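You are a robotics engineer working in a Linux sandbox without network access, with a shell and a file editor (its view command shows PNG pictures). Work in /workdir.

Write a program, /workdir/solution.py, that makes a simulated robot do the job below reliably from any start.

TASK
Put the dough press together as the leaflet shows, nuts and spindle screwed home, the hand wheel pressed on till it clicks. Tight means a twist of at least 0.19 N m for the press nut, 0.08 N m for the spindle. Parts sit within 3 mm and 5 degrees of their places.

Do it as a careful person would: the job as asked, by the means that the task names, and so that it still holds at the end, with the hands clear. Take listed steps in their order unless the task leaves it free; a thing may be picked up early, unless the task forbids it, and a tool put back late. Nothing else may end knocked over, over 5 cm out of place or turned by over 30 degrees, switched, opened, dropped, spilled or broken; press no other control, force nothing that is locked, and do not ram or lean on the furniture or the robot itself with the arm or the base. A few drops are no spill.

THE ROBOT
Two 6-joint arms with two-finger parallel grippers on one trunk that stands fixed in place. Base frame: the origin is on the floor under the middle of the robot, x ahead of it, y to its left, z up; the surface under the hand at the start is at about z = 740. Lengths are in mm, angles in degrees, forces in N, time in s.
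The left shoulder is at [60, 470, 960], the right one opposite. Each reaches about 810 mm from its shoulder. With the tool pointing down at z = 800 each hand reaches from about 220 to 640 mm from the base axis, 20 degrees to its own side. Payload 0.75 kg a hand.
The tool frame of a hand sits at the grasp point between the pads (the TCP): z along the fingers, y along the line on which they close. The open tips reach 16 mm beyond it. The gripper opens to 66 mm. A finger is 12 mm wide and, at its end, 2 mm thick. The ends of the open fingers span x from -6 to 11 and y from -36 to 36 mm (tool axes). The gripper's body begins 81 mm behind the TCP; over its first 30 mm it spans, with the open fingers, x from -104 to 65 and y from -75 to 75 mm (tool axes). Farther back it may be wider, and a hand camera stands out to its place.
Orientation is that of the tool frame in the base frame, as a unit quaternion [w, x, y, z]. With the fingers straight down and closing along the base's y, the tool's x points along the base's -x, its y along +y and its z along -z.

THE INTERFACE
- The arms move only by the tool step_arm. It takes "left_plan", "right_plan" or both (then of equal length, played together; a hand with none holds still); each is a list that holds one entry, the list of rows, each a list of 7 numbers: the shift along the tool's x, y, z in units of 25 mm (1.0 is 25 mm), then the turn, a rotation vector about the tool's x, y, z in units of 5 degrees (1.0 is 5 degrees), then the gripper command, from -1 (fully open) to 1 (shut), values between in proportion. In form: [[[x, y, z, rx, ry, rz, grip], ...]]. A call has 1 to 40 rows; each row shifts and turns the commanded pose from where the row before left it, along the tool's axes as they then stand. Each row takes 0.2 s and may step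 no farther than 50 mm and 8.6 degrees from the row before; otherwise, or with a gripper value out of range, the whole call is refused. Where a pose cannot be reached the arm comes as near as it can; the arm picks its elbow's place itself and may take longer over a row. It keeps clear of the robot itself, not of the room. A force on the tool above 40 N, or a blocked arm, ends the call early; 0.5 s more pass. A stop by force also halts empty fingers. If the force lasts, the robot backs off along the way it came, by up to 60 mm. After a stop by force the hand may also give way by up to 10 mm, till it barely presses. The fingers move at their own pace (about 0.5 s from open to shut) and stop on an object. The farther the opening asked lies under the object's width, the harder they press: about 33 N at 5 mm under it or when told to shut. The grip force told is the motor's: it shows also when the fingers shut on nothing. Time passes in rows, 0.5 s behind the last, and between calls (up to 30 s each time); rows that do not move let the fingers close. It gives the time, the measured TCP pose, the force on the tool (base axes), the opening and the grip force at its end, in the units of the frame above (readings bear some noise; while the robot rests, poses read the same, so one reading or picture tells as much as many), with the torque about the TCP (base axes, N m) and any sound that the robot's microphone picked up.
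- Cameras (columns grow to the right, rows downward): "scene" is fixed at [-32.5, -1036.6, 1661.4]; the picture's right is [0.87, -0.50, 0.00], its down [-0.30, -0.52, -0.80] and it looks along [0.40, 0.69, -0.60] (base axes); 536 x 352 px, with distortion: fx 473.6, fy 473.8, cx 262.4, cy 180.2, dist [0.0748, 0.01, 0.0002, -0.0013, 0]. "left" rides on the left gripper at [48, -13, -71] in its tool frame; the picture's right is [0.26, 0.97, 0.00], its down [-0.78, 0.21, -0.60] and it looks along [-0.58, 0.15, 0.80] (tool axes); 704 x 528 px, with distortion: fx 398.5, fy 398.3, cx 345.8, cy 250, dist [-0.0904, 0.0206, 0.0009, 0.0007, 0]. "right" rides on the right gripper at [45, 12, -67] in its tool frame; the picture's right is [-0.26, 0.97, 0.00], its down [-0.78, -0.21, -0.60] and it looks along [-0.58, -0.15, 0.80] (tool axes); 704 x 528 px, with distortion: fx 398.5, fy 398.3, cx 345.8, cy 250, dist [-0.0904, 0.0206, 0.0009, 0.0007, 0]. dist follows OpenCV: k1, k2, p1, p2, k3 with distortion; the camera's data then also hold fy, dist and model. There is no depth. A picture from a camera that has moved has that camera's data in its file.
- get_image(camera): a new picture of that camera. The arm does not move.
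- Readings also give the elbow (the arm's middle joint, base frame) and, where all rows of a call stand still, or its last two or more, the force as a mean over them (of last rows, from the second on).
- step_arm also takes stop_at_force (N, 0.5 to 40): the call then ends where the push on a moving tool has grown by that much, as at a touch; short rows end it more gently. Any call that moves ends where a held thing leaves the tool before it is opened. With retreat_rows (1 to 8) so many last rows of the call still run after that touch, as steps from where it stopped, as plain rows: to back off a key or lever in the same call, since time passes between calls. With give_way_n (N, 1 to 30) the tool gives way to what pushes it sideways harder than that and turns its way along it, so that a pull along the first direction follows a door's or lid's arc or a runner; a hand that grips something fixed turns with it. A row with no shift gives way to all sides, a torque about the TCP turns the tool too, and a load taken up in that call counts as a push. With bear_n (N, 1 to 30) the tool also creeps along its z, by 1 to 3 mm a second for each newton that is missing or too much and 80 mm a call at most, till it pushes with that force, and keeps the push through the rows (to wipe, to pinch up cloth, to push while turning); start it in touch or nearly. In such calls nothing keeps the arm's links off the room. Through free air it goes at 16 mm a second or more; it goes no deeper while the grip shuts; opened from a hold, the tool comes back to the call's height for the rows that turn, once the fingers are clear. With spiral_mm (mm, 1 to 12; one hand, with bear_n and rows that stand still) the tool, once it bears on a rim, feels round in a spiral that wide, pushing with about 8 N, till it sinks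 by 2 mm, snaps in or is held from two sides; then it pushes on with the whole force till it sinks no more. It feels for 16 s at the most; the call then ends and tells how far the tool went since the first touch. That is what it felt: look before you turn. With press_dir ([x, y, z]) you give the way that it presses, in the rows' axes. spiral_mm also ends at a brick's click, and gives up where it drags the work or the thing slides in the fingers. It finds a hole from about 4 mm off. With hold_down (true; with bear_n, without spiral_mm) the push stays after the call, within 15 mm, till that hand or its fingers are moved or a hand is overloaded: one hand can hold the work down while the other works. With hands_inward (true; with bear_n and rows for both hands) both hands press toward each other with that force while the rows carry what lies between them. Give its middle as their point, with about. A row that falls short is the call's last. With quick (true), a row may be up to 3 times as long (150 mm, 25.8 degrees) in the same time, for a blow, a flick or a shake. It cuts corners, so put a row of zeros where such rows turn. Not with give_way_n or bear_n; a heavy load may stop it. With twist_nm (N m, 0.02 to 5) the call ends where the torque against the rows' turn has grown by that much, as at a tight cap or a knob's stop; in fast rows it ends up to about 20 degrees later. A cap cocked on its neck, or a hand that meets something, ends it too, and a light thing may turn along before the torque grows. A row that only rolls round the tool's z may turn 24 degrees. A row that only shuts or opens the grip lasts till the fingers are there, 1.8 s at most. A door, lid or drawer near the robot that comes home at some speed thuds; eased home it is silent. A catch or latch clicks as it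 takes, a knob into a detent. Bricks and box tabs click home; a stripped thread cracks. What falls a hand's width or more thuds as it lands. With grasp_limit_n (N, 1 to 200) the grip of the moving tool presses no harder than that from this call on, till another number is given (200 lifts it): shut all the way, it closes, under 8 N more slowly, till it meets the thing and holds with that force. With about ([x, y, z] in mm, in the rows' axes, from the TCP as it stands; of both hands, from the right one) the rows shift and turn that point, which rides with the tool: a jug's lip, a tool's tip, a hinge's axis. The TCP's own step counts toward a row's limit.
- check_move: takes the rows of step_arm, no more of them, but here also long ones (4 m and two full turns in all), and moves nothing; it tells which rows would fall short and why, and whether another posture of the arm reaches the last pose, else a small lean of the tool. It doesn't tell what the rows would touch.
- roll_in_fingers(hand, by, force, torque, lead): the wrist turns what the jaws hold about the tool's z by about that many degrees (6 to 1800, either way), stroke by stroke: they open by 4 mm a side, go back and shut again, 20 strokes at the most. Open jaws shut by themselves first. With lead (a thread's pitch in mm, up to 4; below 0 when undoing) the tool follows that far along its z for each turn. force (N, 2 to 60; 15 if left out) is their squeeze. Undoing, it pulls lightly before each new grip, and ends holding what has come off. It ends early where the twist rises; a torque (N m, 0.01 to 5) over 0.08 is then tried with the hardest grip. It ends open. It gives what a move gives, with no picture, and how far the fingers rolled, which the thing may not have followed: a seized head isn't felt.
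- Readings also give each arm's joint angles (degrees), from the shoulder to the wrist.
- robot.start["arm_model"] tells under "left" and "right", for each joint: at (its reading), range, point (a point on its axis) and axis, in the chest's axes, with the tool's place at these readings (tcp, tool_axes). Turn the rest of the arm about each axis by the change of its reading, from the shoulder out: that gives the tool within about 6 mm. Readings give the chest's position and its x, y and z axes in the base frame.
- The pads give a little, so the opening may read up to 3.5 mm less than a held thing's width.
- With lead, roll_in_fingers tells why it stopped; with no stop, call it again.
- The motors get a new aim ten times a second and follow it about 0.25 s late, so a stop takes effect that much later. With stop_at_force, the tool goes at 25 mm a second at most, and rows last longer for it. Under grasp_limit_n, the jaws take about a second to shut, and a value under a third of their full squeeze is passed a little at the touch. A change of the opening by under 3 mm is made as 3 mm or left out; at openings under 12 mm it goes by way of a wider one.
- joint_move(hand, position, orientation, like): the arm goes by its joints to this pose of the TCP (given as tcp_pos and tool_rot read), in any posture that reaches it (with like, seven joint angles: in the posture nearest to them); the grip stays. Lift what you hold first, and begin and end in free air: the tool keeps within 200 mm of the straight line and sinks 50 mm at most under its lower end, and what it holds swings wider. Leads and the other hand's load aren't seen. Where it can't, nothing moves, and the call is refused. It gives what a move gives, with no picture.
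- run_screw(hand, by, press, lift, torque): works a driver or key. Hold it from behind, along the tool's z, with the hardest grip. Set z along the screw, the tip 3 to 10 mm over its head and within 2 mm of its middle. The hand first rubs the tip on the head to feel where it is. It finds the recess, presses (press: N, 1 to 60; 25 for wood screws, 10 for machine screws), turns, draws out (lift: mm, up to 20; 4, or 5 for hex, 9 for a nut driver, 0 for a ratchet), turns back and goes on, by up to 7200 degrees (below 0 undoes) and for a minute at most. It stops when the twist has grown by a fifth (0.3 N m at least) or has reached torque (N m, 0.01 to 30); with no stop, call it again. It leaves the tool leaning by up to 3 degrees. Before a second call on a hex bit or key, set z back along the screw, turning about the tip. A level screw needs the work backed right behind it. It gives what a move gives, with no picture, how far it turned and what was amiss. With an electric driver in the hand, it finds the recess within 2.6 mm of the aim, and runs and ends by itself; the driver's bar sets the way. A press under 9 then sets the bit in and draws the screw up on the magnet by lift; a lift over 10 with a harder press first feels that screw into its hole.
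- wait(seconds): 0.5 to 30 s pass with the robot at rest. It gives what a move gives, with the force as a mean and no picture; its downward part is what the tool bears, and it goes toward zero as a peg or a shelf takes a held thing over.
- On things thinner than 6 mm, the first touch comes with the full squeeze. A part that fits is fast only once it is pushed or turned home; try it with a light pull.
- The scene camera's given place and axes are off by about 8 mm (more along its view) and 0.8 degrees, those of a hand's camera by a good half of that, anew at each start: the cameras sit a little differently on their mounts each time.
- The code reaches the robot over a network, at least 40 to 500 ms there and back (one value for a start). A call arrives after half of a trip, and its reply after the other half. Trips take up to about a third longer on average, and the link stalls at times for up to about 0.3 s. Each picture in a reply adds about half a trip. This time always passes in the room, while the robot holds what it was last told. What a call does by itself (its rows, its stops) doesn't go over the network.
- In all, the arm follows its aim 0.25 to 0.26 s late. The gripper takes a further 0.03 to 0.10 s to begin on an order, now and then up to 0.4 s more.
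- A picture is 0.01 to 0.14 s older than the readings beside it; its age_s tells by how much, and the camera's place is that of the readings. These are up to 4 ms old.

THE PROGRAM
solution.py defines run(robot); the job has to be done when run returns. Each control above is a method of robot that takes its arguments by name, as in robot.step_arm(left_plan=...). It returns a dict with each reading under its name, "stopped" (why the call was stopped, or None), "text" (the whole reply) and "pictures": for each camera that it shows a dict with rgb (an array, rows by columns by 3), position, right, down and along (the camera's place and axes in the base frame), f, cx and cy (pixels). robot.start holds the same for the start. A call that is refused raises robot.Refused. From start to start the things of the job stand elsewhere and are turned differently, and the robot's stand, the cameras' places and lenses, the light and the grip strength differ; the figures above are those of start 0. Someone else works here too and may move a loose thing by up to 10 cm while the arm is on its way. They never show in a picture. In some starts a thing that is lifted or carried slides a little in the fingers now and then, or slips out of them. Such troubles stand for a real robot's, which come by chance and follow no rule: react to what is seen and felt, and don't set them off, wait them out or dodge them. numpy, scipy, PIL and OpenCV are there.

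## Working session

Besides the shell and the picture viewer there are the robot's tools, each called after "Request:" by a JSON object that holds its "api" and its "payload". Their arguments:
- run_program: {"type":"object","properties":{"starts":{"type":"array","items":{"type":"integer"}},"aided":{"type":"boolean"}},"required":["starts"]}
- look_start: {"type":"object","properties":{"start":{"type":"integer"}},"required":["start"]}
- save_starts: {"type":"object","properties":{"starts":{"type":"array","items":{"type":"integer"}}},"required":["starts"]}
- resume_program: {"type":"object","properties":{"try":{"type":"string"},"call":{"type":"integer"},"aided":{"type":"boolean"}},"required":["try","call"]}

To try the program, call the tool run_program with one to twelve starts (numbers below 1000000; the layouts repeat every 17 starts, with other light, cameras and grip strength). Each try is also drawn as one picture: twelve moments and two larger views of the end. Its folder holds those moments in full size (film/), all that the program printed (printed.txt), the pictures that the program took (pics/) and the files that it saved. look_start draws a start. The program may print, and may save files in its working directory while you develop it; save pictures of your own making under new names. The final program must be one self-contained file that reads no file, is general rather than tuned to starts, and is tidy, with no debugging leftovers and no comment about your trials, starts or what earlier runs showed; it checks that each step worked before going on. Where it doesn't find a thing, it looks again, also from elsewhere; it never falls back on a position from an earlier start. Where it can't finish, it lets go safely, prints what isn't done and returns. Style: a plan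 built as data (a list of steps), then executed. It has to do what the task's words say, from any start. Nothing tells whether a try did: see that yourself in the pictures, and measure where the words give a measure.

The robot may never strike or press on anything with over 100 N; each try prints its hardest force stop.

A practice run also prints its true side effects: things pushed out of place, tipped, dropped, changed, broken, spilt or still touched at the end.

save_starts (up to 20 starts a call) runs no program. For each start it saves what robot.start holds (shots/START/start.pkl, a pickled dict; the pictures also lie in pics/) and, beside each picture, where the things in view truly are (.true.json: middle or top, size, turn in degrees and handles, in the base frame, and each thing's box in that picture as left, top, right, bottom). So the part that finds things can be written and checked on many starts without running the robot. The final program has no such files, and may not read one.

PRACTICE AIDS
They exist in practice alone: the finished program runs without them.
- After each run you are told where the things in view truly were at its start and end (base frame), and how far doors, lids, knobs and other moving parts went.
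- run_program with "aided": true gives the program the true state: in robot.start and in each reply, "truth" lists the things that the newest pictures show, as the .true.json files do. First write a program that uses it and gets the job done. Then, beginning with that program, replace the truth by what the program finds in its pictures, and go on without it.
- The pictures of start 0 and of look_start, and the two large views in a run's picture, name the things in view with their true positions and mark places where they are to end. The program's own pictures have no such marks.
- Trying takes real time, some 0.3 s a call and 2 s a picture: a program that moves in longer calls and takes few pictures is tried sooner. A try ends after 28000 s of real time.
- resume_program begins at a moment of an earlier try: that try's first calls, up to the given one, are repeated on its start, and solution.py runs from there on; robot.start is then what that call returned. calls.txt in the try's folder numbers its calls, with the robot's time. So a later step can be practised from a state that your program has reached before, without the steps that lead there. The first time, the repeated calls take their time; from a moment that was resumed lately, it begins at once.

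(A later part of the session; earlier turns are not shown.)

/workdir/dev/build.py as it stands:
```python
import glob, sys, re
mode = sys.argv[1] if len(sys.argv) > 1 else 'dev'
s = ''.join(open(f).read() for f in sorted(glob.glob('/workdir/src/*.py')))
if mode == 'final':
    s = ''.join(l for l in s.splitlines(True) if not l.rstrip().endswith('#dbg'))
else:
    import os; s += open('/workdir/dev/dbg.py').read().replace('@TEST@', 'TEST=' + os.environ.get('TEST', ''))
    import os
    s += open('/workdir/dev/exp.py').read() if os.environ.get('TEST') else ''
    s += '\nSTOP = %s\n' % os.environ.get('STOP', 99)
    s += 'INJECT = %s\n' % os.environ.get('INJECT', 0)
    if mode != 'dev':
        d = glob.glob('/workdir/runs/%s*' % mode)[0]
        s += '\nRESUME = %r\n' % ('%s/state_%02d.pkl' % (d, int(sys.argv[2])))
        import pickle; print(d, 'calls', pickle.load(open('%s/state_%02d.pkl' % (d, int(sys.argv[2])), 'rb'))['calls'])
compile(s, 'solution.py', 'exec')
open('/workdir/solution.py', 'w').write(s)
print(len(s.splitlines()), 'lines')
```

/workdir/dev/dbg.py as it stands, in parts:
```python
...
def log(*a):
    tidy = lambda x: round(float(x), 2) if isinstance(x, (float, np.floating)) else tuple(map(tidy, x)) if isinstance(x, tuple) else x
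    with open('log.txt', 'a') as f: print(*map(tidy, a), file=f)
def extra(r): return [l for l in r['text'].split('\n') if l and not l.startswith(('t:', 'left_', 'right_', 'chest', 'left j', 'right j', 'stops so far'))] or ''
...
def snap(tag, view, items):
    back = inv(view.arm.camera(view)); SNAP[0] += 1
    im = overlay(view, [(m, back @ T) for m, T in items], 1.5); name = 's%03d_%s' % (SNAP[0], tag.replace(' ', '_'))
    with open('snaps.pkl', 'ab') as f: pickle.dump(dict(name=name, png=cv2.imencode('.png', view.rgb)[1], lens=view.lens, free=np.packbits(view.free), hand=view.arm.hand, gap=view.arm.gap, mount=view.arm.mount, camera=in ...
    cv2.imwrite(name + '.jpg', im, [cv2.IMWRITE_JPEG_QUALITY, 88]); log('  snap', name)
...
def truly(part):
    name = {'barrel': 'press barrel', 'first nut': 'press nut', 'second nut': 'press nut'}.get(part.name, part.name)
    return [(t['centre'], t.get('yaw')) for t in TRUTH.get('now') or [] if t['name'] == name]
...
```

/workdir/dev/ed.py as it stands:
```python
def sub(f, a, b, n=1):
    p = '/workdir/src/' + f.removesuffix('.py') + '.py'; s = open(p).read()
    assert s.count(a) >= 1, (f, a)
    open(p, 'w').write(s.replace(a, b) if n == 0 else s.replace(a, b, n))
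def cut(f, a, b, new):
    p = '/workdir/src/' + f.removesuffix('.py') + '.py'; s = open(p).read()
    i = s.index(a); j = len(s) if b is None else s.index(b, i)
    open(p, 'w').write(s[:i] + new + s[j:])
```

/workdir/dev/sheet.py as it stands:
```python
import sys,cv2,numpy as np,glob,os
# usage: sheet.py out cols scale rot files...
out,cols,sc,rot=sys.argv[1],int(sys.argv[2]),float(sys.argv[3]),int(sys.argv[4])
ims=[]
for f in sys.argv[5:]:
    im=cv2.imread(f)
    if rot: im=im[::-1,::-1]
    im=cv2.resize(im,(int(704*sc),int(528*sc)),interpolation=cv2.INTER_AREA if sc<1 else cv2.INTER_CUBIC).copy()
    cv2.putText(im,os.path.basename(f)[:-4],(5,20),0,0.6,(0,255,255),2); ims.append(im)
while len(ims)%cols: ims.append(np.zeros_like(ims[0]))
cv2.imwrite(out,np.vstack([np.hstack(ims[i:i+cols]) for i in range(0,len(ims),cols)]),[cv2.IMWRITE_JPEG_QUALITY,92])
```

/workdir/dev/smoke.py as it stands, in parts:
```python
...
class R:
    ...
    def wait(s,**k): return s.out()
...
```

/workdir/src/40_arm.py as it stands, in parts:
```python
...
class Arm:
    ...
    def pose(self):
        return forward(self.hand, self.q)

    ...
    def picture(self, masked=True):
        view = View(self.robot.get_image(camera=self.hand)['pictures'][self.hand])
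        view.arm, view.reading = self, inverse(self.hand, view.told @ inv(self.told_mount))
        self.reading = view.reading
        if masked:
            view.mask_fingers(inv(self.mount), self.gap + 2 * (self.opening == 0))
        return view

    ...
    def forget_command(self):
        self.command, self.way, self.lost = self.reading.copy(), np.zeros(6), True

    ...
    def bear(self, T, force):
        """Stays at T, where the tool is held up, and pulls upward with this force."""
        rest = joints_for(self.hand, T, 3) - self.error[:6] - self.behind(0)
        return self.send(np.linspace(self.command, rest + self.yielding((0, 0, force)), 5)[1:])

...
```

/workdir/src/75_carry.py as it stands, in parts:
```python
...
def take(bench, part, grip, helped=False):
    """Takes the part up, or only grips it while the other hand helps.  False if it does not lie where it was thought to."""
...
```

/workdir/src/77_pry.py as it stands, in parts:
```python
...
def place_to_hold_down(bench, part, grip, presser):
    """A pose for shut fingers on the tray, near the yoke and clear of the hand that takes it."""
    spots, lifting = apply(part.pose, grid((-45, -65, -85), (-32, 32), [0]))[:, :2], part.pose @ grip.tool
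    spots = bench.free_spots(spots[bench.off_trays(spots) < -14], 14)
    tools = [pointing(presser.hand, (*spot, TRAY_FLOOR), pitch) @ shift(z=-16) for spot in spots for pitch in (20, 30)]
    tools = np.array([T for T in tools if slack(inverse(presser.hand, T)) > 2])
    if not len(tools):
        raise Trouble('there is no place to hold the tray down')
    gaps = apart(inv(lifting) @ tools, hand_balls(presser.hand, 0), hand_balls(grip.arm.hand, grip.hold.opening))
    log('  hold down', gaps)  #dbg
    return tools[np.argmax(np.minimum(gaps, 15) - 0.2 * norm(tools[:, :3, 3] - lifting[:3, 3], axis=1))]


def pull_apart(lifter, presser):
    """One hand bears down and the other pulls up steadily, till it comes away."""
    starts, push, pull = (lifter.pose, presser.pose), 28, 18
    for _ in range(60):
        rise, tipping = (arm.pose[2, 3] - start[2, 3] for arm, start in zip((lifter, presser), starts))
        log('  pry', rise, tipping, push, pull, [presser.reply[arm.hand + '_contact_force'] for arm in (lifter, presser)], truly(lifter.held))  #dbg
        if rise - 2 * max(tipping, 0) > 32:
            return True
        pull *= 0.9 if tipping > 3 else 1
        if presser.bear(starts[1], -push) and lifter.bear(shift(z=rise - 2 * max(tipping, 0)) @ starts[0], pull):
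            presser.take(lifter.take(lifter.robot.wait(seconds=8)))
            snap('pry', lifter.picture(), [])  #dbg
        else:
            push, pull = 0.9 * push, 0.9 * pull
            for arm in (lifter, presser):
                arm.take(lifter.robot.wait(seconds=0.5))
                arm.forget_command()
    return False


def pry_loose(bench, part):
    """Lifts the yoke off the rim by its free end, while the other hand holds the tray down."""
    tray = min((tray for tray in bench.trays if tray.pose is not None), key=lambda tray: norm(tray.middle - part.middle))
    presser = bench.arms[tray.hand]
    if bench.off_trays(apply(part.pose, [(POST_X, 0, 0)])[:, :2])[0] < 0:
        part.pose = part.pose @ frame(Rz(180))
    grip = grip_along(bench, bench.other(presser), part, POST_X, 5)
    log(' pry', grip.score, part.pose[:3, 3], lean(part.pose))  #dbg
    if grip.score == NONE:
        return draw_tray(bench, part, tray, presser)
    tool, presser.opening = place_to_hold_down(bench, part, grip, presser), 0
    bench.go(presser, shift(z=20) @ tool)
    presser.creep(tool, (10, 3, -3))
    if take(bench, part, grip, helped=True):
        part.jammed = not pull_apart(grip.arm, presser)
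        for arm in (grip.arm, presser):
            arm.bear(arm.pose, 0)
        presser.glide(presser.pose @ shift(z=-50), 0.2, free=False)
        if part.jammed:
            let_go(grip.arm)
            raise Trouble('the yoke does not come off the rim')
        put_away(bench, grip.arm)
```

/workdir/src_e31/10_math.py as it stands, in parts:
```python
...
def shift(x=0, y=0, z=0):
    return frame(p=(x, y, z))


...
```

```bash
cd /workdir; sed -n '1128,1140p;1158,1216p' runs/034_start64/log.txt | grep -v "snap\|route" | cut -c1-190 | head -70; python dev/sheet.py /tmp/a.jpg 3 0.5 0 runs/034_start64/s008_pry.jpg runs/034_start64/s027_pry.jpg $(ls runs/034_start64/*.jpg | tail -12 | head -7)
```

```text
  closed yoke 25.7 29.2 [0.16 1.19 0.6  0.63 2.28 1.37]
  held yoke 0.82 74.08 [ 0.46 -1.14  0.35  0.24  0.49  0.71]
  pry 0.0 0.0 28 18 [[4.6, -1.6, -0.2], [6.9, 3.6, 15.6]] [([493.0, -67.0, 763.0], -76.0)]
    send 4 3086.5 lag [-0.26 -4.21 -2.58 -0.61 -1.98  0.4 ] 
    send 4 3088.1 lag [ 0.35  3.17  1.18 -0.96  0.6   0.06] 
  pry 28.74 -0.15 28 18 [[4.6, -3.4, -9.6], [-1.5, -1.7, 8.1]] [([497.0, -86.0, 782.0], -76.0)]
    send 4 3098.7 lag [-0.41 -4.11 -2.78 -0.72 -1.15  0.41] 
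    send 4 3100.2 lag [ 0.46  2.96  1.13 -0.28 -0.11 -0.06] 
  pry 63.34 -0.05 28 18 [[5.0, -6.2, -9.2], [-2.9, -4.0, 7.9]] [([493.0, -80.0, 797.0], -76.0)]
    send 4 3110.8 lag [-0.04  1.57  0.87 -0.29 -0.01  0.2 ] 
 fetch yoke 16.29 ('left', 24, 0.0, array([32., 43., 81., -0., 56., 32.]))
    send 20 3140.4 lag [0.05 0.02 0.36 0.03 0.13 0.25] 
  loose yoke 0 (0.88, 0.89, 1.77, 184.28) [-0.08  0.38  0.32  0.04  0.11  0.17]
  find yoke [([480.0, 208.0, 746.0], 0, 0.87, 0.89, 1.76, 184.22), ([480.0, 208.0, 745.0], 0, 0.87, 0.89, 1.76, 184.19), ([475.0, 199.0, 758.0], 180, 0.84, 0.95, 1.73, 100.0)]
  leaning 0 (0.86, 0.89, 1.76, 184.15)
  measured yoke [480.04 207.71 755.56] 0 (0.88, 0.89, 1.77, 184.28) truly [([479.0, 202.0, 754.0], -121.0)]
    send 9 3144.9 lag [ 0.17  0.41  0.19 -0.05  0.08 -0.09] 
  loose yoke 0 (0.89, 0.91, 1.79, 162.0) [ 0.11  0.03 -0.09  0.2   0.11 -0.02]
  leaning 0 (0.88, 0.91, 1.79, 162.0)
  measured yoke [480.11 207.82 755.48] 0 (0.89, 0.91, 1.79, 162.0) truly [([479.0, 202.0, 754.0], -121.0)]
   creep 7.63 [ 0.43  0.39 -3.43]
    send 4 3147.2 lag [ 0.18  0.29  0.23 -0.05  0.16 -0.07] 
   creep 3 [ 0.1   0.19 -6.15]
    send 5 3148.9 lag [ 0.22  0.21  0.33 -0.12  0.05  0.  ] 
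   creep 0.5 [ 0.16  0.29 -4.06]
    send 4 3150.4 lag [ 0.23  0.22  0.23 -0.13  0.13  0.02] 
   creep 0.5 [-0.1   0.33 -1.16]
    send 3 3151.9 lag [ 0.2   0.2   0.32  0.   -0.   -0.2 ] 
  closed yoke 22.2 29.4 [ 0.03 -0.33 -1.33  0.23 -0.19  0.1 ]
    send 8 3154.2 lag [ 0.19  2.21  0.95 -0.16 -0.11  0.32] 
  held yoke 0.79 166.0 [ 0.12 -0.23 -0.57  0.29  0.74  7.04]
  best turn 9.16 180
    send 17 3158.8 lag [-0.08  0.4   1.16 -0.04 -0.23  0.06] 
  held yoke 0.86 166.0 [ 0.12 -0.19  0.08 -0.8  -0.74  0.27]
  stand left 0 0.74 125.2 [ 0.6  -1.04  0.03 -0.1  -0.09 -0.03]
  truth [('ribbon die', [-1.2, -40.5, 22.0]), ('noodle die', [-0.5, 30.8, 63.0]), ('press barrel', [-0.5, 30.8, 95.0]), ('piston', [-0.5, 30.8, 103.0]), ('yoke', [-1.4, 30.6, 204.0])] believ
    send 7 3161.5 lag [-0.09  0.77  0.31 -0.16  0.33  0.13] 
  held yoke 0.82 166.0 [ 0.01  0.03  0.19 -0.09 -0.17  0.05]
  stand left 0 0.67 134.64 [ 0.19 -0.93  0.03 -0.08 -0.03 -0.03]
  truth [('ribbon die', [-1.2, -40.5, 22.0]), ('noodle die', [-0.5, 30.8, 63.0]), ('press barrel', [-0.5, 30.8, 95.0]), ('piston', [-0.5, 30.8, 103.0]), ('yoke', [0.0, 28.9, 185.0])] believe
   creep 7 [-0.14 -1.24 -2.96]
    send 4 3163.6 lag [-0.02  0.66  0.32 -0.16  0.44  0.05] 
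   creep 4 [ 1.5  -0.73 -4.37]
    send 4 3165.1 lag [ 0.06  0.64 -0.05 -0.14  0.55  0.15] 
   creep 2.5 [ 0.69  1.11 -4.34]
    send 4 3166.6 lag [ 0.15  0.72 -0.26 -0.15  0.67  0.33] 
   creep 2.5 [ 0.81  1.01 -1.24]
    send 4 3168.1 lag [ 0.24  0.84 -0.45 -0.19  0.63  0.34] 
   creep 2.5 [ 0.37  1.36 -0.15]
    send 4 3169.7 lag [ 0.3   1.02 -0.3  -0.11  0.51  0.29] 
    send 5 3171.4 lag [ 0.41  0.9  -0.81 -0.07  1.25  0.22] 
  sunk 23.7 [-1.72 -0.59 19.94  0.4   0.3  -0.73] [4.3, -8.9, 9.7]
  held yoke 0.63 162.0 [ 0.47 -0.6   0.78 -2.3  -1.53 -0.83]
  stand left 0 0.67 132.49 [ 0.05 -0.58  0.08 -0.01 -0.03 -0.04]
  truth [('ribbon die', [-1.2, -40.5, 22.0]), ('noodle die', [-0.5, 30.8, 63.0]), ('press barrel', [-0.5, 30.8, 95.0]), ('piston', [-0.5, 30.8, 103.0]), ('yoke', [0.5, 31.0, 171.0])] believe
  entered True [-0.66 -1.42 20.23 -1.9  -1.24 -1.63]
    send 9 3174.5 lag [ 0.66 -0.95 -0.93  0.02  1.32  0.29] 
  sunk 23.7 [-1.49 -3.93 15.28 -3.44 -2.32 -2.05] [-1.1, -0.5, 23.5]
    send 14 3177.3 lag [-0.16  2.7   2.36 -0.03 -1.69 -0.06] ['stopped in row 10 (left hand): the held thing left the tool; the commanded pose is now the measured one']
TROUBLE the yoke slipped out of the fingers
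  stand left 0 0.56 199.69 [ 0.1  -0.14 -0.04  0.06 -0.08 -0.2 ]
```

View /tmp/a.jpg

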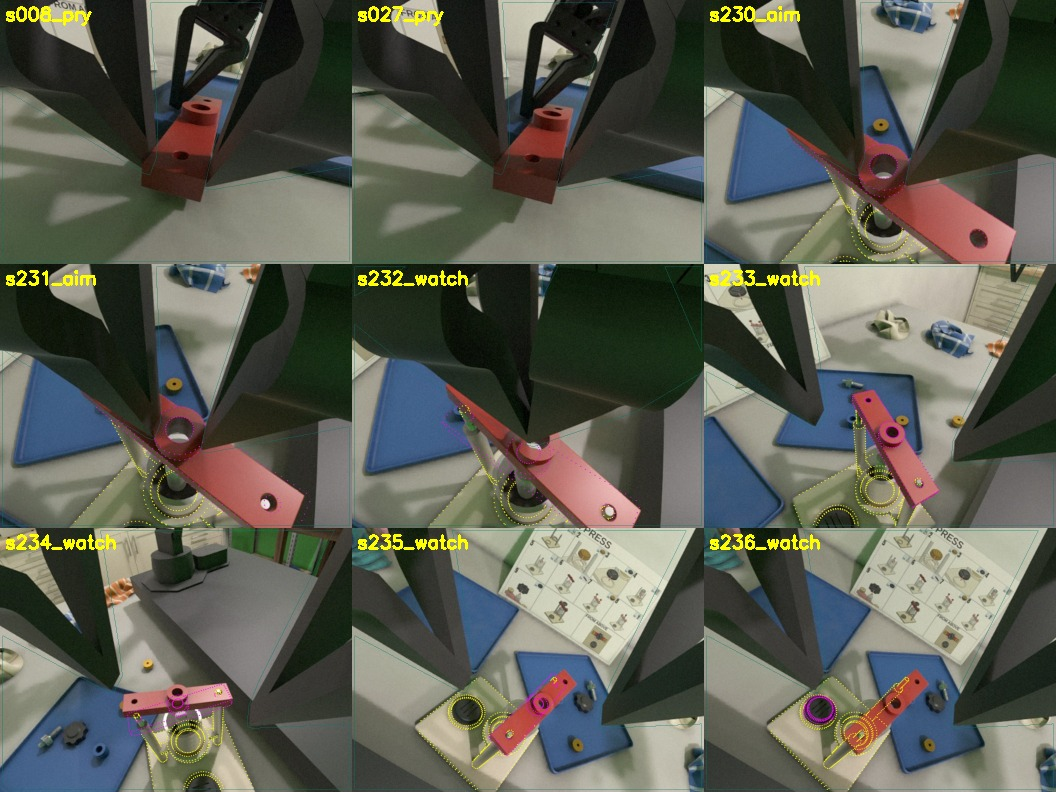

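```bash
cd /workdir; cat src/85_seat.py
```

```text
# ---------------------------------------------------------------- putting parts on the press

# Where a part ends in the stand's frame, how far above that it first meets what guides it, how far above it
# the fingers stop lowering it, the part that guides it, the turns at which it fits, whether it may be
# rubbed about to find its way in, and how far it sinks by itself once it is let go.
Seat = namedtuple('Seat', 'part place entry stop base turns rub fall', defaults=[0, None, ANY_TURN, True, 0])
Thread = namedtuple('Thread', 'pitch twist')
HALF_STROKE = 160
COVERED_BY = {'noodle die': 'barrel', 'ribbon die': 'first nut', 'barrel': 'yoke', 'piston': 'yoke', 'yoke': 'first nut'}


def sight_mounted(bench, view, stand, part, place, *sigmas):
    others = [(STAND, stand)] + [(shape, stand @ seat) for shape, seat in bench.mounted(part)]
    if view.arm.held:
        others.append((view.arm.held.shape, view.arm.pose @ view.arm.grip))
    return sight(view, part.shape, stand @ place, sigmas[0], others, *sigmas[1:])


def aim(bench, arm, seat):
    """Where the stand is against the held part; None if the picture does not show both."""
    view = arm.picture()
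    stand = bench.see_stand(view) if measure_held(arm, view) else None
    snap('aim', view, [(bench.landmark(arm)[0], bench.gauge.stand if stand is None else stand), (arm.held.shape, arm.pose @ arm.grip)])  #dbg
    if stand is not None and seat.base:
        base = bench.parts[seat.base]
        sighting = sight_mounted(bench, view, stand, base, base.seat, 0.5, 0.5, 0.4)
        log('  base', base.name, sighting[1:], between(stand @ base.seat, sighting.pose))  #dbg
        if sighting.quality > base.least:
            stand[:2, 3] += (sighting.pose - stand @ base.seat)[:2, 3]
    if stand is not None: compare(bench, arm, stand)  #dbg
    return stand


def line_up(bench, arm, seat):
    """Brings the held part to just above its seat's entry, and gives its pose in the stand's frame and its goal."""
    goal = best_turn(bench, arm, shift(z=seat.stop) @ bench.gauge.stand @ seat.place, seat.turns)
    if goal is None:
        raise Trouble('the %s cannot be brought to its place in this grip' % seat.part)
    place = inv(bench.gauge.stand) @ shift(z=-seat.stop) @ goal

    def hover(stand, rise):
        return shift(z=seat.entry + rise) @ stand @ place @ inv(arm.grip)

    bench.go(arm, hover(bench.gauge.stand, 30))
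    for last in (False, True):
        stand = aim(bench, arm, seat)
        if stand is None and bench.stand_touched:
            refind_stand(bench, bench.other(arm))
            return line_up(bench, arm, seat)
        stand = bench.gauge.stand if stand is None else stand
        if not last or norm(between(arm.pose, hover(stand, 14))[3:]) > 1.5:
            arm.glide(hover(stand, 14 - 3 * last), 0.1)
    arm.creep(hover(stand, 0), (7, 4, 2.5), 1.1)
    return place, stand @ place


def short_of(arm, goal):
    return (arm.pose @ arm.grip - goal)[2, 3]


def lower_in(bench, arm, seat):
    """Lowers the held part into its guide, and gives its goal."""
    def sink(height):
        miss = arm.miss(shift(z=height) @ goal @ inv(arm.grip))
        arm.budge(np.r_[0.6 * miss[:2], miss[2] - 2.5])
        log('  sunk', seat.entry, between(goal, arm.pose @ arm.grip), arm.reply[arm.hand + '_contact_force'])  #dbg

    def entered():
        stand = aim(bench, arm, seat)
        off = between(goal if stand is None else stand @ place, arm.pose @ arm.grip)
        log('  entered', stand is not None, off)  #dbg
        return norm(off[:2]) < 3.5 and off[2] < seat.entry - min(2.5, seat.entry / 4) and norm(off[3:5]) < 7

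    for _ in range(4):
        place, goal = line_up(bench, arm, seat)
        sink(max(seat.entry - 5, seat.stop))
        bench.touch_stand()
        if seat.rub and short_of(arm, goal) > seat.entry - 2.3:
            arm.feel(6, 4)
            log('  felt', seat.entry, between(goal, arm.pose @ arm.grip), arm.reply[arm.hand + '_contact_force'], extra(arm.reply))  #dbg
        if entered():
            if short_of(arm, goal) > seat.stop + 2:
                sink(seat.stop)
            if short_of(arm, goal) < (seat.entry + seat.stop) / 2 + 1:
                return goal
        arm.glide(shift(z=seat.entry + 15 - short_of(arm, goal)) @ arm.pose, 0.1, free=False)
    raise Trouble('the %s does not go in' % seat.part)


def watch(bench, arm, part, place, suits=lambda off: True):
    """Measures a part that should be on the press about at place, from other sides too if it does not seem to be.
    Gives its pose and by how much its middle is off."""
    sighting = None
    for way in (None, (200, 10, 0), (240, 10, 70), (240, 25, -70)):
        view = arm.picture() if way is None else bench.look(arm, apply(bench.gauge.stand @ place, (0, 0, 10)), *way)
        stand = bench.see_stand(view)
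        if stand is None and way is not None and bench.stand_touched:
            refind_stand(bench, arm)
            continue
        stand, middle = bench.gauge.stand if stand is None else stand, shift(z=part.shape.height / 2)
        one = sight_mounted(bench, view, stand, part, place, 1, 2.5, 1.5)
        off = between(stand @ place @ middle, one.pose @ middle)
        log('  watch', part.name, one[1:], off, 'z', (inv(stand) @ one.pose)[2, 3], 'tcp', apply(inv(stand), arm.pose[:3, 3]))  #dbg
        snap('watch', view, [(bench.landmark(arm)[0], stand), (part.shape, one.pose)])  #dbg
        compare(bench, arm, stand)  #dbg
        if one.quality > max(part.least - 0.05, 0.45) and one.paint > 0.2:
            sighting = one
            if suits(off):
                return one.pose, off
    part.lose((bench.gauge.stand @ place)[:3, 3])
    part.pose = sighting and sighting.pose
    raise Trouble('the %s is not at its place' % part.name)


def seated(off):
    return norm(off[:2]) < 2.5 and abs(off[2]) < 2.6 and norm(off[3:5]) < 2.5 and abs(off[5]) < 4.5


def release(bench, arm, seat, goal, height=0):
    """Lets go of a part that is to stay at this height over its place."""
    part = arm.held
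    let_go(arm, 45)
    bench.touch_stand()
    part.seat = shift(z=height) @ seat.place @ frame(Rz(heading(goal[:2, 0]) - bench.gauge.state[26]))


def lay_in(bench, seat):
    """Lays a part in its seat."""
    part = bench.parts[seat.part]
    if part.seat is None:
        arm = fetch(bench, part, shift(z=seat.stop) @ seat.place, seat.turns)
        release(bench, arm, seat, lower_in(bench, arm, seat))
    watch(bench, bench.at_work, part, part.seat, seated)


def review(bench, seats):
    """Looks whether a part that slipped has fallen into its seat, and whether the parts that lie open on the press
    are still in place; those that are not count as loose again."""
    arm = bench.at_work
    for seat in seats:
        part, place = bench.parts[seat.part], shift(z=seat.stop - seat.fall) @ seat.place
        if part.is_lost and norm(part.last[:2] - (bench.gauge.stand @ place)[:2, 3]) < 45:
            with suppress(Trouble):
                watch(bench, arm, part, place, lambda off: norm(off[:3]) < 3.5 and norm(off[3:5]) < 5)
                part.seat, part.pose = place, bench.gauge.stand @ place
    for name, cover in COVERED_BY.items():
        part = bench.parts[name]
        if part.seat is not None and bench.parts[cover].seat is None:
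            with suppress(Trouble):
                watch(bench, arm, part, part.seat, seated)


def surround(bench, arm, part, aside):
    """Measures how high a screwed part stands, and brings the open fingers round it, with its axis aside of theirs."""
    hold, last = part.holds[0], arm.pose
    pose, off = watch(bench, arm, part, part.seat, lambda off: norm(off[:2]) < 4)
    part.seat = shift(z=off[2]) @ part.seat
    tool = within_reach(arm.hand, pointing(arm.hand, apply(pose, (0, 0, hold.height)), 0, arm.rolled)) @ shift(-aside, 0, -hold.pad[1])
    if norm(arm.miss(tool)) > 12:
        if norm(arm.miss(tool)[:2]) > 5 or norm(between(last, arm.pose)) > 5:
            bench.go(arm, shift(z=35) @ tool)
            return surround(bench, arm, part, aside)
        arm.glide(shift(z=part.shape.height - hold.height + 8) @ tool, 0.1)
        arm.creep(tool, (10, 4, 0.5))
    for _ in range(2):
        miss = arm.miss(tool)
        log('   centre', miss)  #dbg
        if norm(miss[:2]) > 12:
            raise Trouble('the fingers do not get round the %s' % part.name)
        if norm(miss[:2]) > 1.2 or abs(miss[2]) > 1.8:
            arm.budge(0.7 * miss)


def clamp(arm, part):
    arm.set_opening(0)
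    if abs(arm.gap - part.holds[0].width + 1) > 4:
        arm.set_opening(part.holds[0].opening)
        raise Trouble('the fingers do not hold the %s' % part.name)


def tighten(arm, part, enough):
    """Turns on in small steps, until the twist is enough or the pads slip; gives the twist that the wrist bore."""
    clamp(arm, part)
    twists, most = [0, 0], 0
    for _ in range(10):
        arm.roll(1.5 if twists[-1] > enough - 0.05 else 3)
        twists.append(arm.twist)
        log('  tighten', 'twist', round(arm.twist, 3), 'rolled', arm.rolled, 'lag', arm.reading - arm.command, arm.gap, extra(arm.reply))  #dbg
        most = max(most, np.mean(twists[-3:]))
        if most > enough or np.mean(twists[-2:]) < most - 0.06:
            break
    arm.set_opening(part.holds[0].opening)
    return most


def screw_in(bench, seat, thread):
    """Starts a part on its thread, and screws it down stroke by stroke until it is tight."""
    part = bench.parts[seat.part]
    if part.seat is None:
        arm = fetch(bench, part, shift(z=seat.stop) @ seat.place, seat.turns)
        goal = lower_in(bench, arm, seat)
        release(bench, arm, seat, goal, short_of(arm, goal))
    arm, hold = bench.arms['right'], part.holds[0]
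    arm.opening = hold.opening
    bench.go(arm, pointing(arm.hand, apply(bench.gauge.stand @ part.seat, (0, 0, hold.height + 45)), 0, -HALF_STROKE))
    surround(bench, arm, part, hold.pad[0])
    heights, twists = [], []
    for _ in range(int(1.5 * seat.entry / thread.pitch) + 8):
        heights.append((part.seat - seat.place)[2, 3])
        clamp(arm, part)
        if heights[-1] > max(heights[0] - 1, 3):
            arm.budge(np.array([0, 0, -2.0]))
        free = arm.roll(HALF_STROKE - arm.rolled, 23.5 if heights[-1] > thread.pitch + 1 else 8, twist_nm=0.12)
        log('  stroke', heights[-1], free, 'twist', arm.twist, 'rolled', arm.rolled, 'lag', arm.reading - arm.command, arm.gap, extra(arm.reply))  #dbg
        arm.set_opening(hold.opening)
        bench.touch_stand()
        sag = TABLE + seat.place[2, 3] + hold.height + hold.pad[1] - arm.pose[2, 3]
        if sag > 2.5:
            arm.glide(shift(z=sag + 1) @ arm.pose, 0.1, free=False)
        arm.roll(-HALF_STROKE - arm.rolled)
        surround(bench, arm, part, hold.pad[0] if free else 3.5)
        if free:
            continue
        twists.append(tighten(arm, part, thread.twist + 0.13))
        if (part.seat - seat.place)[2, 3] > 3.5 and twists.pop() > 0.18:
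            arm.roll(-arm.rolled)
            clamp(arm, part)
            arm.roll(-HALF_STROKE)
        elif twists and max(twists) > thread.twist + (0.13, 0.06, 0.03, 0)[min(len(twists), 4) - 1]:
            arm.glide(shift(z=40) @ arm.pose, 0.15, free=False)
            bench.touch_stand()
            watch(bench, arm, part, seat.place, seated)
            part.seat = seat.place
            return
    raise Trouble('the %s does not come tight' % part.name)


def press_on(bench, seat):
    """Presses a part on until it clicks: in the fingers, or with their tips if it is on already."""
    part, arm = bench.parts[seat.part], bench.arms['right']
    clicks = sum(one.clicks for one in bench.arms.values())
    if part.seat is None:
        arm = fetch(bench, part, seat.place, seat.turns)
        goal = lower_in(bench, arm, seat)
        arm.press(32)
        release(bench, arm, seat, goal)
    else:
        arm.opening = 0
        tips = pointing(arm.hand, apply(bench.gauge.stand @ part.seat, (0, 0, part.shape.height))) @ shift(-3.7, 0, -15.5)
        bench.go(arm, shift(z=25) @ tips)
        arm.creep(tips, (12, 4, -1))
        arm.press(36)
        arm.glide(shift(z=40) @ arm.pose, 0.15, free=False)
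        arm.set_opening(FULL_OPENING)
    watch(bench, arm, part, part.seat, lambda off: norm(off[:2]) < 3)
    if sum(one.clicks for one in bench.arms.values()) == clicks:
        raise Trouble('the %s has not clicked' % part.name)
```

```bash
cd /workdir; for d in runs/01[9]_* runs/02[0-6]_*; do [ -f $d/log.txt ] && awk -v d=$(basename $d) '/=== STEP/{on=($3==10)} on&&/fetch yoke/{printf "%s %s %s %s %s |", (n++?"":d), $3,$4,$5,$6} on&&/entered/{printf " E:%s", $0~/True/?"t":"f"; gsub(/[][]/," "); printf "(%s,%s,%s,%s)", $3,$4,$5,$8} on&&/felt/{printf " felt"} on&&/TROUBLE/{printf " [%s %s]", $4,$5} END{if(n)print ""}' $d/log.txt; done | cut -c1-210; grep -n -B22 -A3 "TROUBLE the ribbon" runs/026_start68/log.txt | grep -v "send\|snap\|route" | cut -c1-260
```

```text
 E:t(0.11,-0.24,8.43,-0.38) felt E:t(-0.6,-0.76,7.,0.5) felt E:t(-0.47,0.99,6.21,-0.47) [nut slipped] E:t(-0.54,0.03,7.19,0.58) [nut does] [nut does] [nut does] felt E:t(2.66,2.47,3.74,-3.3) felt E:t(1.92,1.84,
022_start51 15.4 ('right', 24, np.float64(14.999999999999972), | E:t(0.29,-0.11,15.49,0.02)
022_start54 14.78 ('right', 24, np.float64(14.999999999999972), | E:t(0.89,-0.69,16.28,-0.52)
022_start55 13.68 ('right', 24, np.float64(25.0), | E:t(1.01,-0.36,20.57,0.51)
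022_start56 16.06 ('right', 26, np.float64(0.0), | E:t(-0.55,0.75,19.83,0.61)
022_start59 -100.0 None   | 17.31 ('right', 26, np.float64(0.0), | E:t(0.92,0.36,16.87,0.65)
023_start52 15.97 ('right', 26, np.float64(5.0), | 16.84 ('right', 26, np.float64(0.0), | [slipped out] 16.79 ('right', 26, np.float64(0.0), | [slipped out] -100.0 None   | [can get] -100.0 None   | [can get] -
023_start60 14.95 ('right', 24, np.float64(10.000000000000028), | [slipped out] -100.0 None   | [can get] -100.0 None   | [can get] -100.0 None   | [can get] -100.0 None   | [can get]
023_start62 16.51 ('right', 24, np.float64(0.0), | E:t(0.16,0.8,17.66,0.19)
025_start50 15.55 ('right', 24, 10.0, | [slipped out] 15.8 ('right', 24, 5.0, | E:t(0.07,0.34,17.55,-0.07)
025_start54 15.13 ('right', 24, 15.0, | E:t(0.5,0.07,16.78,-0.63)
025_start56 16.04 ('right', 26, 0.0, | [slipped out] -100.0 None   | 8.32 ('left', 24, 55.0, | felt E:t(-0.16,-1.59,19.77,1.98) felt E:t(1.48,-0.08,1.31,0.5)
025_start59 8.6 ('right', 24, 45.0, | [slipped out] 9.69 ('right', 24, 40.0, | 9.62 ('right', 24, 45.0, | felt E:t(-1.55,0.89,1.07,-0.93)
025_start60 15.07 ('right', 26, 10.0, | felt E:t(0.3,-0.51,0.83,0.29)
025_start63 15.48 ('right', 24, 15.0, | [slipped out] E:t(0.09,0.83,0.08,0.29) 15.78 ('right', 24, 10.0, | E:t(-0.61,-0.06,16.96,-0.39)
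026_start64 12.05 ('right', 24, 20.0, | [slipped out] 14.82 ('right', 24, 15.0, | [slipped out] 15.73 ('right', 24, 10.0, | [slipped out] 14.85 ('right', 24, 20.0, | [slipped out]
026_start65 16.09 ('right', 24, 5.0, | E:t(-0.36,-0.85,21.48,-1.46) E:t(0.,-0.74,17.13,0.04)
026_start66 14.2 ('right', 24, 20.0, | E:t(-0.65,0.18,17.05,0.31)
026_start67 15.13 ('right', 24, 10.0, | E:t(0.78,0.26,16.94,-0.03)
026_start68 15.55 ('right', 24, 15.0, | E:t(-0.52,-1.15,18.7,-0.05)
026_start69 15.98 ('right', 26, 5.0, | E:t(-0.7,0.44,16.6,-0.01)
026_start70 15.05 ('right', 24, 20.0, | 15.71 ('right', 24, 10.0, | E:t(0.13,-0.78,17.98,-0.03)
026_start71 15.05 ('right', 24, 15.0, | E:t(-0.09,0.62,17.15,-0.43)
026_start72 13.39 ('right', 24, 25.0, | E:t(0.38,0.23,16.76,0.16)
026_start73 16.26 ('right', 24, 0.0, | E:t(0.79,-0.54,20.54,0.09)
491-  watch ribbon die (0.69, 0.96, 1.57, 171.29) [  0.52  -0.23   0.19  -0.09  -0.28 -11.14] z 14.19 tcp [ 15.3  -22.92  87.51]
493-  truth [('ribbon die', [0.4, -42.1, 22.0]), ('noodle die', [0.0, 30.9, 63.0])] believed held None stand [322.0, -32.0, 823.0] -29.0
494-  stand left 0 0.63 298.0 [-0.05  0.23  0.08  0.11  0.06  0.03]
495-  watch ribbon die (0.69, 0.96, 1.58, 170.21) [  0.52  -0.23   0.1   -0.11  -0.11 -11.12] z 14.1 tcp [ 15.4  -22.93  87.75]
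497-  truth [('ribbon die', [0.4, -42.1, 22.0]), ('noodle die', [0.0, 30.9, 63.0])] believed held None stand [322.0, -32.0, 823.0] -29.0
500-    regain [ 0.13  1.48  0.33 -0.19 -0.07  0.14] 
503-  stand left 0 0.69 359.67 [-0.45 -1.29  0.26 -0.08  0.04 -0.04]
504-  watch ribbon die (0.73, 0.8, 1.54, 129.56) [  0.45   0.05  -0.2   -0.01  -0.36 -10.2 ] z 13.8 tcp [-45.63  51.55 161.41]
506-  truth [('ribbon die', [0.4, -42.1, 22.0]), ('noodle die', [0.0, 30.9, 63.0])] believed held None stand [322.0, -32.0, 823.0] -29.0
509-  stand left 0 0.7 386.97 [ 0.56 -0.59  0.29 -0.04  0.02 -0.06]
510-  watch ribbon die (0.74, 0.95, 1.62, 178.9) [  0.16  -0.1    0.12   0.1    0.06 -10.38] z 14.12 tcp [-85.49 -43.55 157.98]
512-  truth [('ribbon die', [0.4, -42.1, 22.0]), ('noodle die', [0.0, 30.9, 63.0])] believed held None stand [322.0, -32.0, 823.0] -29.0
513:TROUBLE the ribbon die is not at its place
514-  stand left 0 0.63 448.97 [ 0.59 -0.43  0.25 -0.05 -0.01 -0.06]
515-  watch noodle die (0.79, 0.93, 1.72, 167.79) [0.41 0.09 0.34 0.24 0.34 0.  ] z 55.14 tcp [-85.62 -43.47 157.85]
```

```bash
cd /workdir/dev; python - <<'EOF'
from ed import *
cut('77_pry.py','def pull_apart','def pry_loose','''def pull_apart(lifter, presser):
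    """One hand bears down and the other pulls up steadily, till it comes away."""
    arms, push, pull = (lifter, presser), 28, 18
    starts = [arm.pose for arm in arms]
    for _ in range(80):
        rise, tipping = (arm.pose[2, 3] - start[2, 3] for arm, start in zip(arms, starts))
        rise, pull = rise - 2 * max(tipping, 0), pull * (0.9 if tipping > 3 else 1)
        log('  pry', rise, tipping, push, pull, [presser.reply[arm.hand + '_contact_force'] for arm in (lifter, presser)], truly(lifter.held))  #dbg
        if rise > 32:
            return True
        steady = presser.bear(starts[1], -push) and lifter.bear(shift(z=rise) @ starts[0], pull)
        reply = lifter.robot.wait(seconds=8 if steady else 0.5)
        log('  waited', reply['t'], reply['stopped'], extra(reply))  #dbg
        snap('pry', lifter.picture(), [])  #dbg
        for arm in arms:
            arm.take(reply)
            if reply['stopped'] or not steady:
                arm.forget_command()
        push = push if steady else max(push - 2, 20)
    return False


''')
sub('77_pry.py',"np.minimum(gaps, 15)","np.minimum(gaps, 30)")
EOF
cd ..; STOP=11 python dev/build.py 026_start64 10;  sed -n '440,492p' runs/026_start68/log.txt | grep -v "send\|snap\|route\|creep\|truth" | cut -c1-200
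```

```text
/workdir/runs/026_start64 calls 290
2373 lines
  sunk 3.6 [-2.28 -6.18  5.03 -1.36 -0.84  0.74] [0.2, -10.9, 9.3]
  felt 3.6 [  5.6  -11.91   4.24  -0.75  -1.37   1.09] [3.7, -3.6, 8.3] ['the left tool went since the first touch: [3.9, -8.6, -1.0]']
  held ribbon die 0.84 143.38 [ 0.02 -0.32  0.47 -2.58 -0.11  0.02]
  stand left 0 0.71 164.0 [0.32 0.21 0.6  0.01 0.05 0.16]
  entered True [  5.66 -11.83   4.01  -3.35  -1.59   1.05]
  best turn 5.82 0
    regain [ 0.11  1.43  0.36 -0.05 -0.   -0.11] 
  held ribbon die 0.74 144.4 [ 0.04 -0.11  0.04 -0.61 -0.07  0.02]
  stand left 0 0.72 186.0 [-0.17 -0.13  0.39  0.01  0.05  0.07]
  held ribbon die 0.69 144.37 [ 0.02 -0.03  0.05 -0.07 -0.08 -0.04]
  stand left 0 0.67 179.0 [0.01 0.36 0.62 0.05 0.05 0.03]
  sunk 3.6 [ 0.   -0.9   1.82 -0.26 -0.5   0.18] [-7.8, 15.0, 7.0]
  felt 3.6 [ 1.39 -1.24  1.35 -0.11 -0.45 -2.19] [5.3, -9.8, 8.6] ['the left tool went since the first touch: [0.9, -1.3, 0.0]']
  held ribbon die 0.68 143.26 [-0.05  0.25  0.03  1.5  -0.01 -0.04]
  stand left 0 0.63 155.0 [ 0.11  0.21  0.33  0.03  0.04 -0.  ]
  entered True [ 0.85 -0.65  1.63  1.39 -0.54 -2.22]
  stand left 0 0.63 301.0 [-0.06  0.28  0.13  0.11  0.08  0.19]
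  watch ribbon die (0.69, 0.96, 1.57, 171.29) [  0.52  -0.23   0.19  -0.09  -0.28 -11.14] z 14.19 tcp [ 15.3  -22.92  87.51]
```

Request:
{"api": "resume_program", "payload": {"try": "026_start64", "call": 290, "aided": true}}

```text
start 64: the program ran to its end; ended at 1131 s after 263 calls; force stops 5, the hardest at 40 N; side effects: none; picture: runs/035_start64/film.png
truly, at the start (base frame, mm): press stand middle [411.0, -28.0, 823.0], turned -68.0 degrees; ribbon die middle [450.0, 304.0, 752.0], turned 111.0 degrees; noodle die middle [488.0, 188.0, 752.0], turned -1.0 degrees; press barrel middle [595.0, 271.0, 773.0], turned -29.0 degrees; piston middle [396.0, 203.0, 776.0], turned 41.0 degrees; yoke middle [605.0, -167.0, 755.0], turned -92.0 degrees; press nut middle [412.0, -229.0, 751.0], turned -53.0 degrees; press nut middle [271.0, -241.0, 747.0], turned -91.0 degrees; spindle middle [524.0, -380.0, 754.0], turned 145.0 degrees; hand wheel middle [505.0, -303.0, 752.0], turned 113.0 degrees; yoke tray middle [516.0, -280.0, 752.0], turned -92.0 degrees; barrel tray middle [509.0, 231.0, 747.0], turned -89.0 degrees
truly, at the end (base frame, mm): press stand middle [294.0, 31.0, 823.0], turned 166.0 degrees; ribbon die middle [305.0, 70.0, 762.0], turned -14.0 degrees; noodle die middle [287.0, 1.0, 803.0], turned 47.0 degrees; press barrel middle [287.0, 1.0, 835.0], turned -56.0 degrees; piston middle [287.0, 1.0, 843.0], turned 14.0 degrees; yoke middle [485.0, -62.0, 761.0], turned -70.0 degrees; press nut middle [327.0, -204.0, 751.0], turned -30.0 degrees; press nut middle [271.0, -241.0, 747.0], turned -91.0 degrees; spindle middle [487.0, -290.0, 754.0], turned -132.0 degrees; hand wheel middle [444.0, -230.0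, 752.0], turned 137.0 degrees; teal t-shirt middle [466.0, 545.0, 775.0], its own corners (two of the hem, then the upper outer ends) [[532.0, 541.0, 741.0], [474.0, 540.0, 741.0], [431.0, 640.0, 741.0], [521.0, 467.0, 746.0]], the middle of its top edge [379.0, 546.0, 748.0], 19% lying open; blue tea towel middle [490.0, -626.0, 761.0], its own corners [[480.0, -572.0, 741.0], [561.0, -721.0, 741.0], [509.0, -716.0, 757.0], [394.0, -517.0, 741.0]], 23% lying open; barrel tray middle [517.0, 232.0, 747.0], turned -87.0 degrees; yoke tray middle [444.0, -201.0, 752.0], turned -70.0 degrees; orange dish cloth middle [235.0, -721.0, 752.0], its own corners [[193.0, -702.0, 741.0], [156.0, -744.0, 740.0], [329.0, -819.0, 741.0], [309.0, -644.0, 741.0]], 46% lying open
Trying to put the yoke on the studs: the yoke slipped out of the fingers
Trying to put the yoke on the studs: the yoke slipped out of the fingers
Trying to put the yoke on the studs: the yoke slipped out of the fingers
Trying to put the yoke on the studs: the yoke slipped out of the fingers
Trying to put the yoke on the studs: the yoke slipped out of the fingers
Not done: put the yoke on the studs; screw the first nut home; screw the second nut home; screw the spindle home; press the hand wheel on
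```

```bash
cd /workdir; grep -E "pry|draw|hold down|stopped|reach|closed|TROUBLE|STEP|waited|entered|watch" runs/035_start64/log.txt | grep -v "snap\|None $" | cut -c1-220 | head -90
```

```text
=== STEP 10 put the yoke on the studs t 532.2 cpu 0.37 calls 293
 pry -100.0 [ 602.72 -164.89  743.1 ] 0.08
  draw -100 120 20 3.3 3.26
  closed yoke 25.4 29.1 [ 0.81 -0.73  0.04  0.14 -0.31 -0.2 ]
 pry 3.61 [497.86 -39.43 747.01] 0.69
  hold down [  3.42   4.81 -20.76  16.79  21.77   0.24  24.68  36.89  21.43]
  closed yoke 25.7 28.6 [-1.49 -0.08 -0.55  0.43  0.26 -0.35]
  pry 0.0 0.0 28 18 [[1.9, -0.2, 0.1], [2.4, 0.8, 18.0]] [([500.0, -39.0, 755.0], -67.0)]
  pry 0.87 0.34 28 18 [[-6.1, 6.2, -14.3], [7.8, 3.2, 27.3]] [([496.0, -46.0, 755.0], -68.0)]
  pry 1.7 0.49 28 18 [[-13.5, 12.3, -13.8], [4.9, 2.4, 28.4]] [([496.0, -47.0, 756.0], -68.0)]
  pry 2.05 0.27 28 18 [[0.9, -0.6, -15.7], [3.4, 0.5, 29.5]] [([496.0, -48.0, 756.0], -68.0)]
  pry 2.57 0.25 28 18 [[-1.8, 0.9, -16.3], [4.3, 0.2, 29.4]] [([497.0, -48.0, 756.0], -68.0)]
  pry 3.03 0.25 28 18 [[-2.7, 1.3, -18.0], [2.4, -0.2, 29.3]] [([497.0, -49.0, 757.0], -68.0)]
  pry 3.62 0.25 28 18 [[-3.7, 3.4, -17.1], [2.5, 0.2, 30.3]] [([497.0, -49.0, 757.0], -68.0)]
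  pry 4.28 0.25 28 18 [[-4.2, 4.0, -17.9], [3.1, -0.9, 29.1]] [([497.0, -49.0, 758.0], -68.0)]
  pry 4.18 0.55 28 18 [[3.7, -3.8, -17.7], [2.1, -0.5, 30.2]] [([497.0, -49.0, 758.0], -68.0)]
  pry 4.68 0.55 28 18 [[2.6, -2.8, -17.6], [1.6, -0.8, 29.4]] [([498.0, -49.0, 758.0], -68.0)]
  pry 5.28 0.55 28 18 [[2.8, -1.5, -17.6], [2.4, -0.9, 29.1]] [([498.0, -50.0, 759.0], -68.0)]
  pry 5.94 0.56 28 18 [[-3.6, 3.0, -16.0], [2.0, -0.2, 29.0]] [([498.0, -50.0, 759.0], -68.0)]
  pry 7.26 0.46 28 18 [[-4.5, 3.1, -16.5], [2.2, -0.9, 29.0]] [([498.0, -50.0, 760.0], -68.0)]
  pry 7.86 0.46 28 18 [[1.9, -2.3, -16.6], [1.6, -0.1, 28.7]] [([498.0, -50.0, 760.0], -68.0)]
  pry 9.23 0.46 28 18 [[0.2, -1.8, -16.3], [0.5, -1.6, 30.1]] [([499.0, -50.0, 760.0], -68.0)]
  pry 11.16 0.37 28 18 [[4.4, -4.4, -15.4], [1.2, -1.7, 29.7]] [([499.0, -50.0, 760.0], -68.0)]
  pry 18.26 0.14 28 18 [[-0.5, 2.1, -10.6], [2.0, -1.6, 28.4]] [([500.0, -51.0, 761.0], -68.0)]
    send 4 804.3 lag [ 0.    3.41 -0.85 -0.21  0.39  0.05] ['stopped in row 3 (left hand): the held thing left the tool; the commanded pose is now the measured one']
TROUBLE the yoke slipped out of the fingers
  watch ribbon die (0, 0.0, 0.0, 0) [ 0.01  0.02 -0.07 -0.1   0.02  0.07] z 13.93 tcp [-202.08   -7.07   61.29]
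  watch ribbon die (0.76, 0.96, 1.5, 183.12) [-0.04  0.34  0.48  0.11 -0.39  0.24] z 14.48 tcp [ 48.   -74.38 133.08]
  watch barrel (0.85, 1, 1.85, 117.63) [-0.6  -0.17  0.87  0.21 -0.03  0.  ] z 66.68 tcp [ 48.06 -74.53 132.94]
  watch piston (0.69, 0.24, 0.6, 35.19) [-0.06 -0.23  0.71 -0.21  0.01  0.  ] z 71.51 tcp [ 48.1  -74.59 132.84]
 pry 4.21 [503.48 -43.53 751.68] 0.86
  hold down [14.98 12.14 -9.85 29.28 29.43 10.91 38.32 47.8  31.94]
  closed yoke 25.7 29.4 [ 0.64 -0.51 -0.52  0.31 -0.33  0.02]
  pry 0.0 0.0 28 18 [[5.4, -0.2, 0.6], [-0.6, -1.6, 18.9]] [([505.0, -47.0, 760.0], -69.0)]
    send 4 877.8 lag [-0.24  2.99  1.27 -1.16  0.91 -0.56] ['stopped in row 4 (right hand): the force on the tool passed its limit at 40 N (the readings are from after the stop); the commanded pose is now the measured on
TROUBLE the yoke slipped out of the fingers
  watch ribbon die (0, 0.0, 0.0, 0) [ 0.01  0.05 -0.05  0.07  0.06  0.01] z 13.95 tcp [-199.93  -11.29   42.07]
  watch ribbon die (0.75, 0.95, 1.49, 183.09) [-0.07  0.38  0.4   0.17 -0.29 -0.01] z 14.4 tcp [ 46.49 -73.8  132.62]
  watch barrel (0.85, 1, 1.85, 114.85) [-0.58 -0.3   0.8   0.24 -0.06  0.  ] z 66.6 tcp [ 46.54 -73.89 132.5 ]
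  watch piston (0.68, 0.25, 0.59, 35.34) [-0.1  -0.28  0.66 -0.09 -0.25  0.  ] z 71.46 tcp [ 46.64 -73.93 132.4 ]
 pry 2.85 [503.24 -49.26 751.81] 3.13
  hold down [14.62  9.2  -8.95 31.47 27.31 11.82 40.39 46.25 32.87]
  closed yoke 25.7 29.3 [ 0.1   0.24 -1.21 -0.32 -1.18  0.18]
  pry 0.0 0.0 28 18 [[5.0, -1.3, -0.7], [7.8, 5.6, 14.0]] [([504.0, -53.0, 761.0], -70.0)]
  waited 953.6 stopped (right hand): the force on the tool passed its limit at 40 N (the readings are from after the stop); the commanded pose is now the measured one ['stopped (right hand): the force on the tool passed 
  pry 5.46 0.19 28 18 [[-1.7, 1.7, -1.7], [6.1, 4.2, 0.8]] [([503.0, -62.0, 760.0], -70.0)]
  pry 46.0 0.13 28 18 [[4.4, -4.1, -5.1], [5.8, 4.2, 18.7]] [([502.0, -64.0, 761.0], -70.0)]
    send 4 967.3 lag [ 0.15  0.63  0.51 -0.12  0.03  0.02] ['stopped in row 1 (left hand): the held thing left the tool; the commanded pose is now the measured one']
TROUBLE the yoke slipped out of the fingers
  watch ribbon die (0, 0.0, 0.0, 0) [-0.04 -0.01  0.03 -0.02 -0.05  0.04] z 14.03 tcp [-211.08    3.12   75.81]
  watch ribbon die (0.78, 0.96, 1.53, 183.06) [-0.07  0.43  0.42  0.15 -0.19  0.02] z 14.42 tcp [ 46.73 -72.42 133.7 ]
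  watch barrel (0.86, 1, 1.86, 114.92) [-0.59 -0.28  0.84  0.15 -0.05  0.  ] z 66.64 tcp [ 46.77 -72.48 133.55]
  watch piston (0.69, 0.24, 0.62, 35.33) [-0.1  -0.24  0.68 -0.14 -0.14  0.  ] z 71.48 tcp [ 46.82 -72.53 133.45]
  closed yoke 22.2 29.0 [ 0.32 -1.03 -0.62  0.15 -0.41  0.46]
    send 19 1028.2 lag [-18.82  28.58 -22.14  -7.88  -0.04  37.24] ['stopped in row 6 (right hand): the force on the tool passed its limit at 40 N (the readings are from after the stop); the commanded pose is now the mea
    send 17 1032.8 lag [-16.93  25.23 -22.19  -6.66   6.09  32.16] ['stopped in row 4 (right hand): the force on the tool passed its limit at 40 N (the readings are from after the stop); the commanded pose is now the mea
    send 8 1035.1 lag [-0.08  1.47  2.8  -0.24 -3.52 -0.01] ['heard: thud', 'stopped in row 6 (right hand): the held thing left the tool; the commanded pose is now the measured one']
TROUBLE the yoke slipped out of the fingers
  watch ribbon die (0, 0.0, 0.0, 0) [-0.02 -0.03 -0.11 -0.08 -0.09  0.09] z 13.89 tcp [-196.39   48.16  171.16]
  watch ribbon die (0, 0.0, 0.0, 0) [-0.02 -0.03 -0.11 -0.08 -0.09  0.09] z 13.89 tcp [-196.39   48.15  171.16]
  watch ribbon die (0.74, 0.94, 1.66, 163.26) [-0.63  0.93 -0.42 -0.42  0.13  0.44] z 13.58 tcp [ 81.53  34.27 171.31]
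  watch barrel (0.81, 1, 1.81, 104.26) [-0.12 -1.12  0.8   0.11 -0.17 -0.  ] z 66.6 tcp [ 81.5   34.37 171.41]
  watch piston (0.67, 0.3, 0.71, 44.89) [ 0.48 -0.5   0.77 -0.18 -0.46 -0.  ] z 71.57 tcp [ 81.44  34.4  171.2 ]
 pry 3.17 [483.39 -51.36 752.8 ] 3.23
  hold down [15.1   9.35 -9.35 33.38 27.51 11.33 42.82 46.48 32.33]
  closed yoke 25.7 29.3 [-0.61 -0.1  -1.28  0.38  0.74 -0.29]
  pry 0.0 0.0 28 18 [[-0.1, -0.7, 0.2], [2.0, 0.9, 17.2]] [([487.0, -51.0, 761.0], -70.0)]
    send 4 1094.5 lag [ 0.14  3.18  2.34 -2.01  1.05 -0.85] ['stopped in row 4 (left hand): the force on the tool passed its limit at 40 N (the readings are from after the stop); the commanded pose is now the measured on
  pry 1.2 0.16 26 18 [[-2.1, 0.8, -1.0], [2.8, 4.4, 0.8]] [([484.0, -57.0, 761.0], -71.0)]
  pry 40.65 -0.04 26 18 [[4.0, -3.2, -5.1], [7.2, 3.6, 16.6]] [([485.0, -62.0, 761.0], -70.0)]
    send 4 1109.2 lag [ 0.18  0.59  0.95 -0.23 -0.18  0.05] ['stopped in row 1 (left hand): the held thing left the tool; the commanded pose is now the measured one']
TROUBLE the yoke slipped out of the fingers
  watch ribbon die (0, 0.0, 0.0, 0) [-0.02  0.06  0.03 -0.02  0.05  0.03] z 14.03 tcp [-192.68    8.73   73.13]
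  watch ribbon die (0.77, 0.96, 1.49, 183.0) [-0.06  0.44  0.43  0.23 -0.23  0.4 ] z 14.43 tcp [ 46.23 -71.61 135.62]
  watch barrel (0.85, 1, 1.85, 115.09) [-0.65 -0.29  0.95  0.13 -0.09  0.  ] z 66.75 tcp [ 46.32 -71.62 135.51]
  watch piston (0.68, 0.26, 0.62, 35.37) [-0.13 -0.29  0.74 -0.22 -0.13  0.  ] z 71.54 tcp [ 46.33 -71.68 135.38]
=== STEP 15 end t 1126.5 cpu 47.77 calls 552
```

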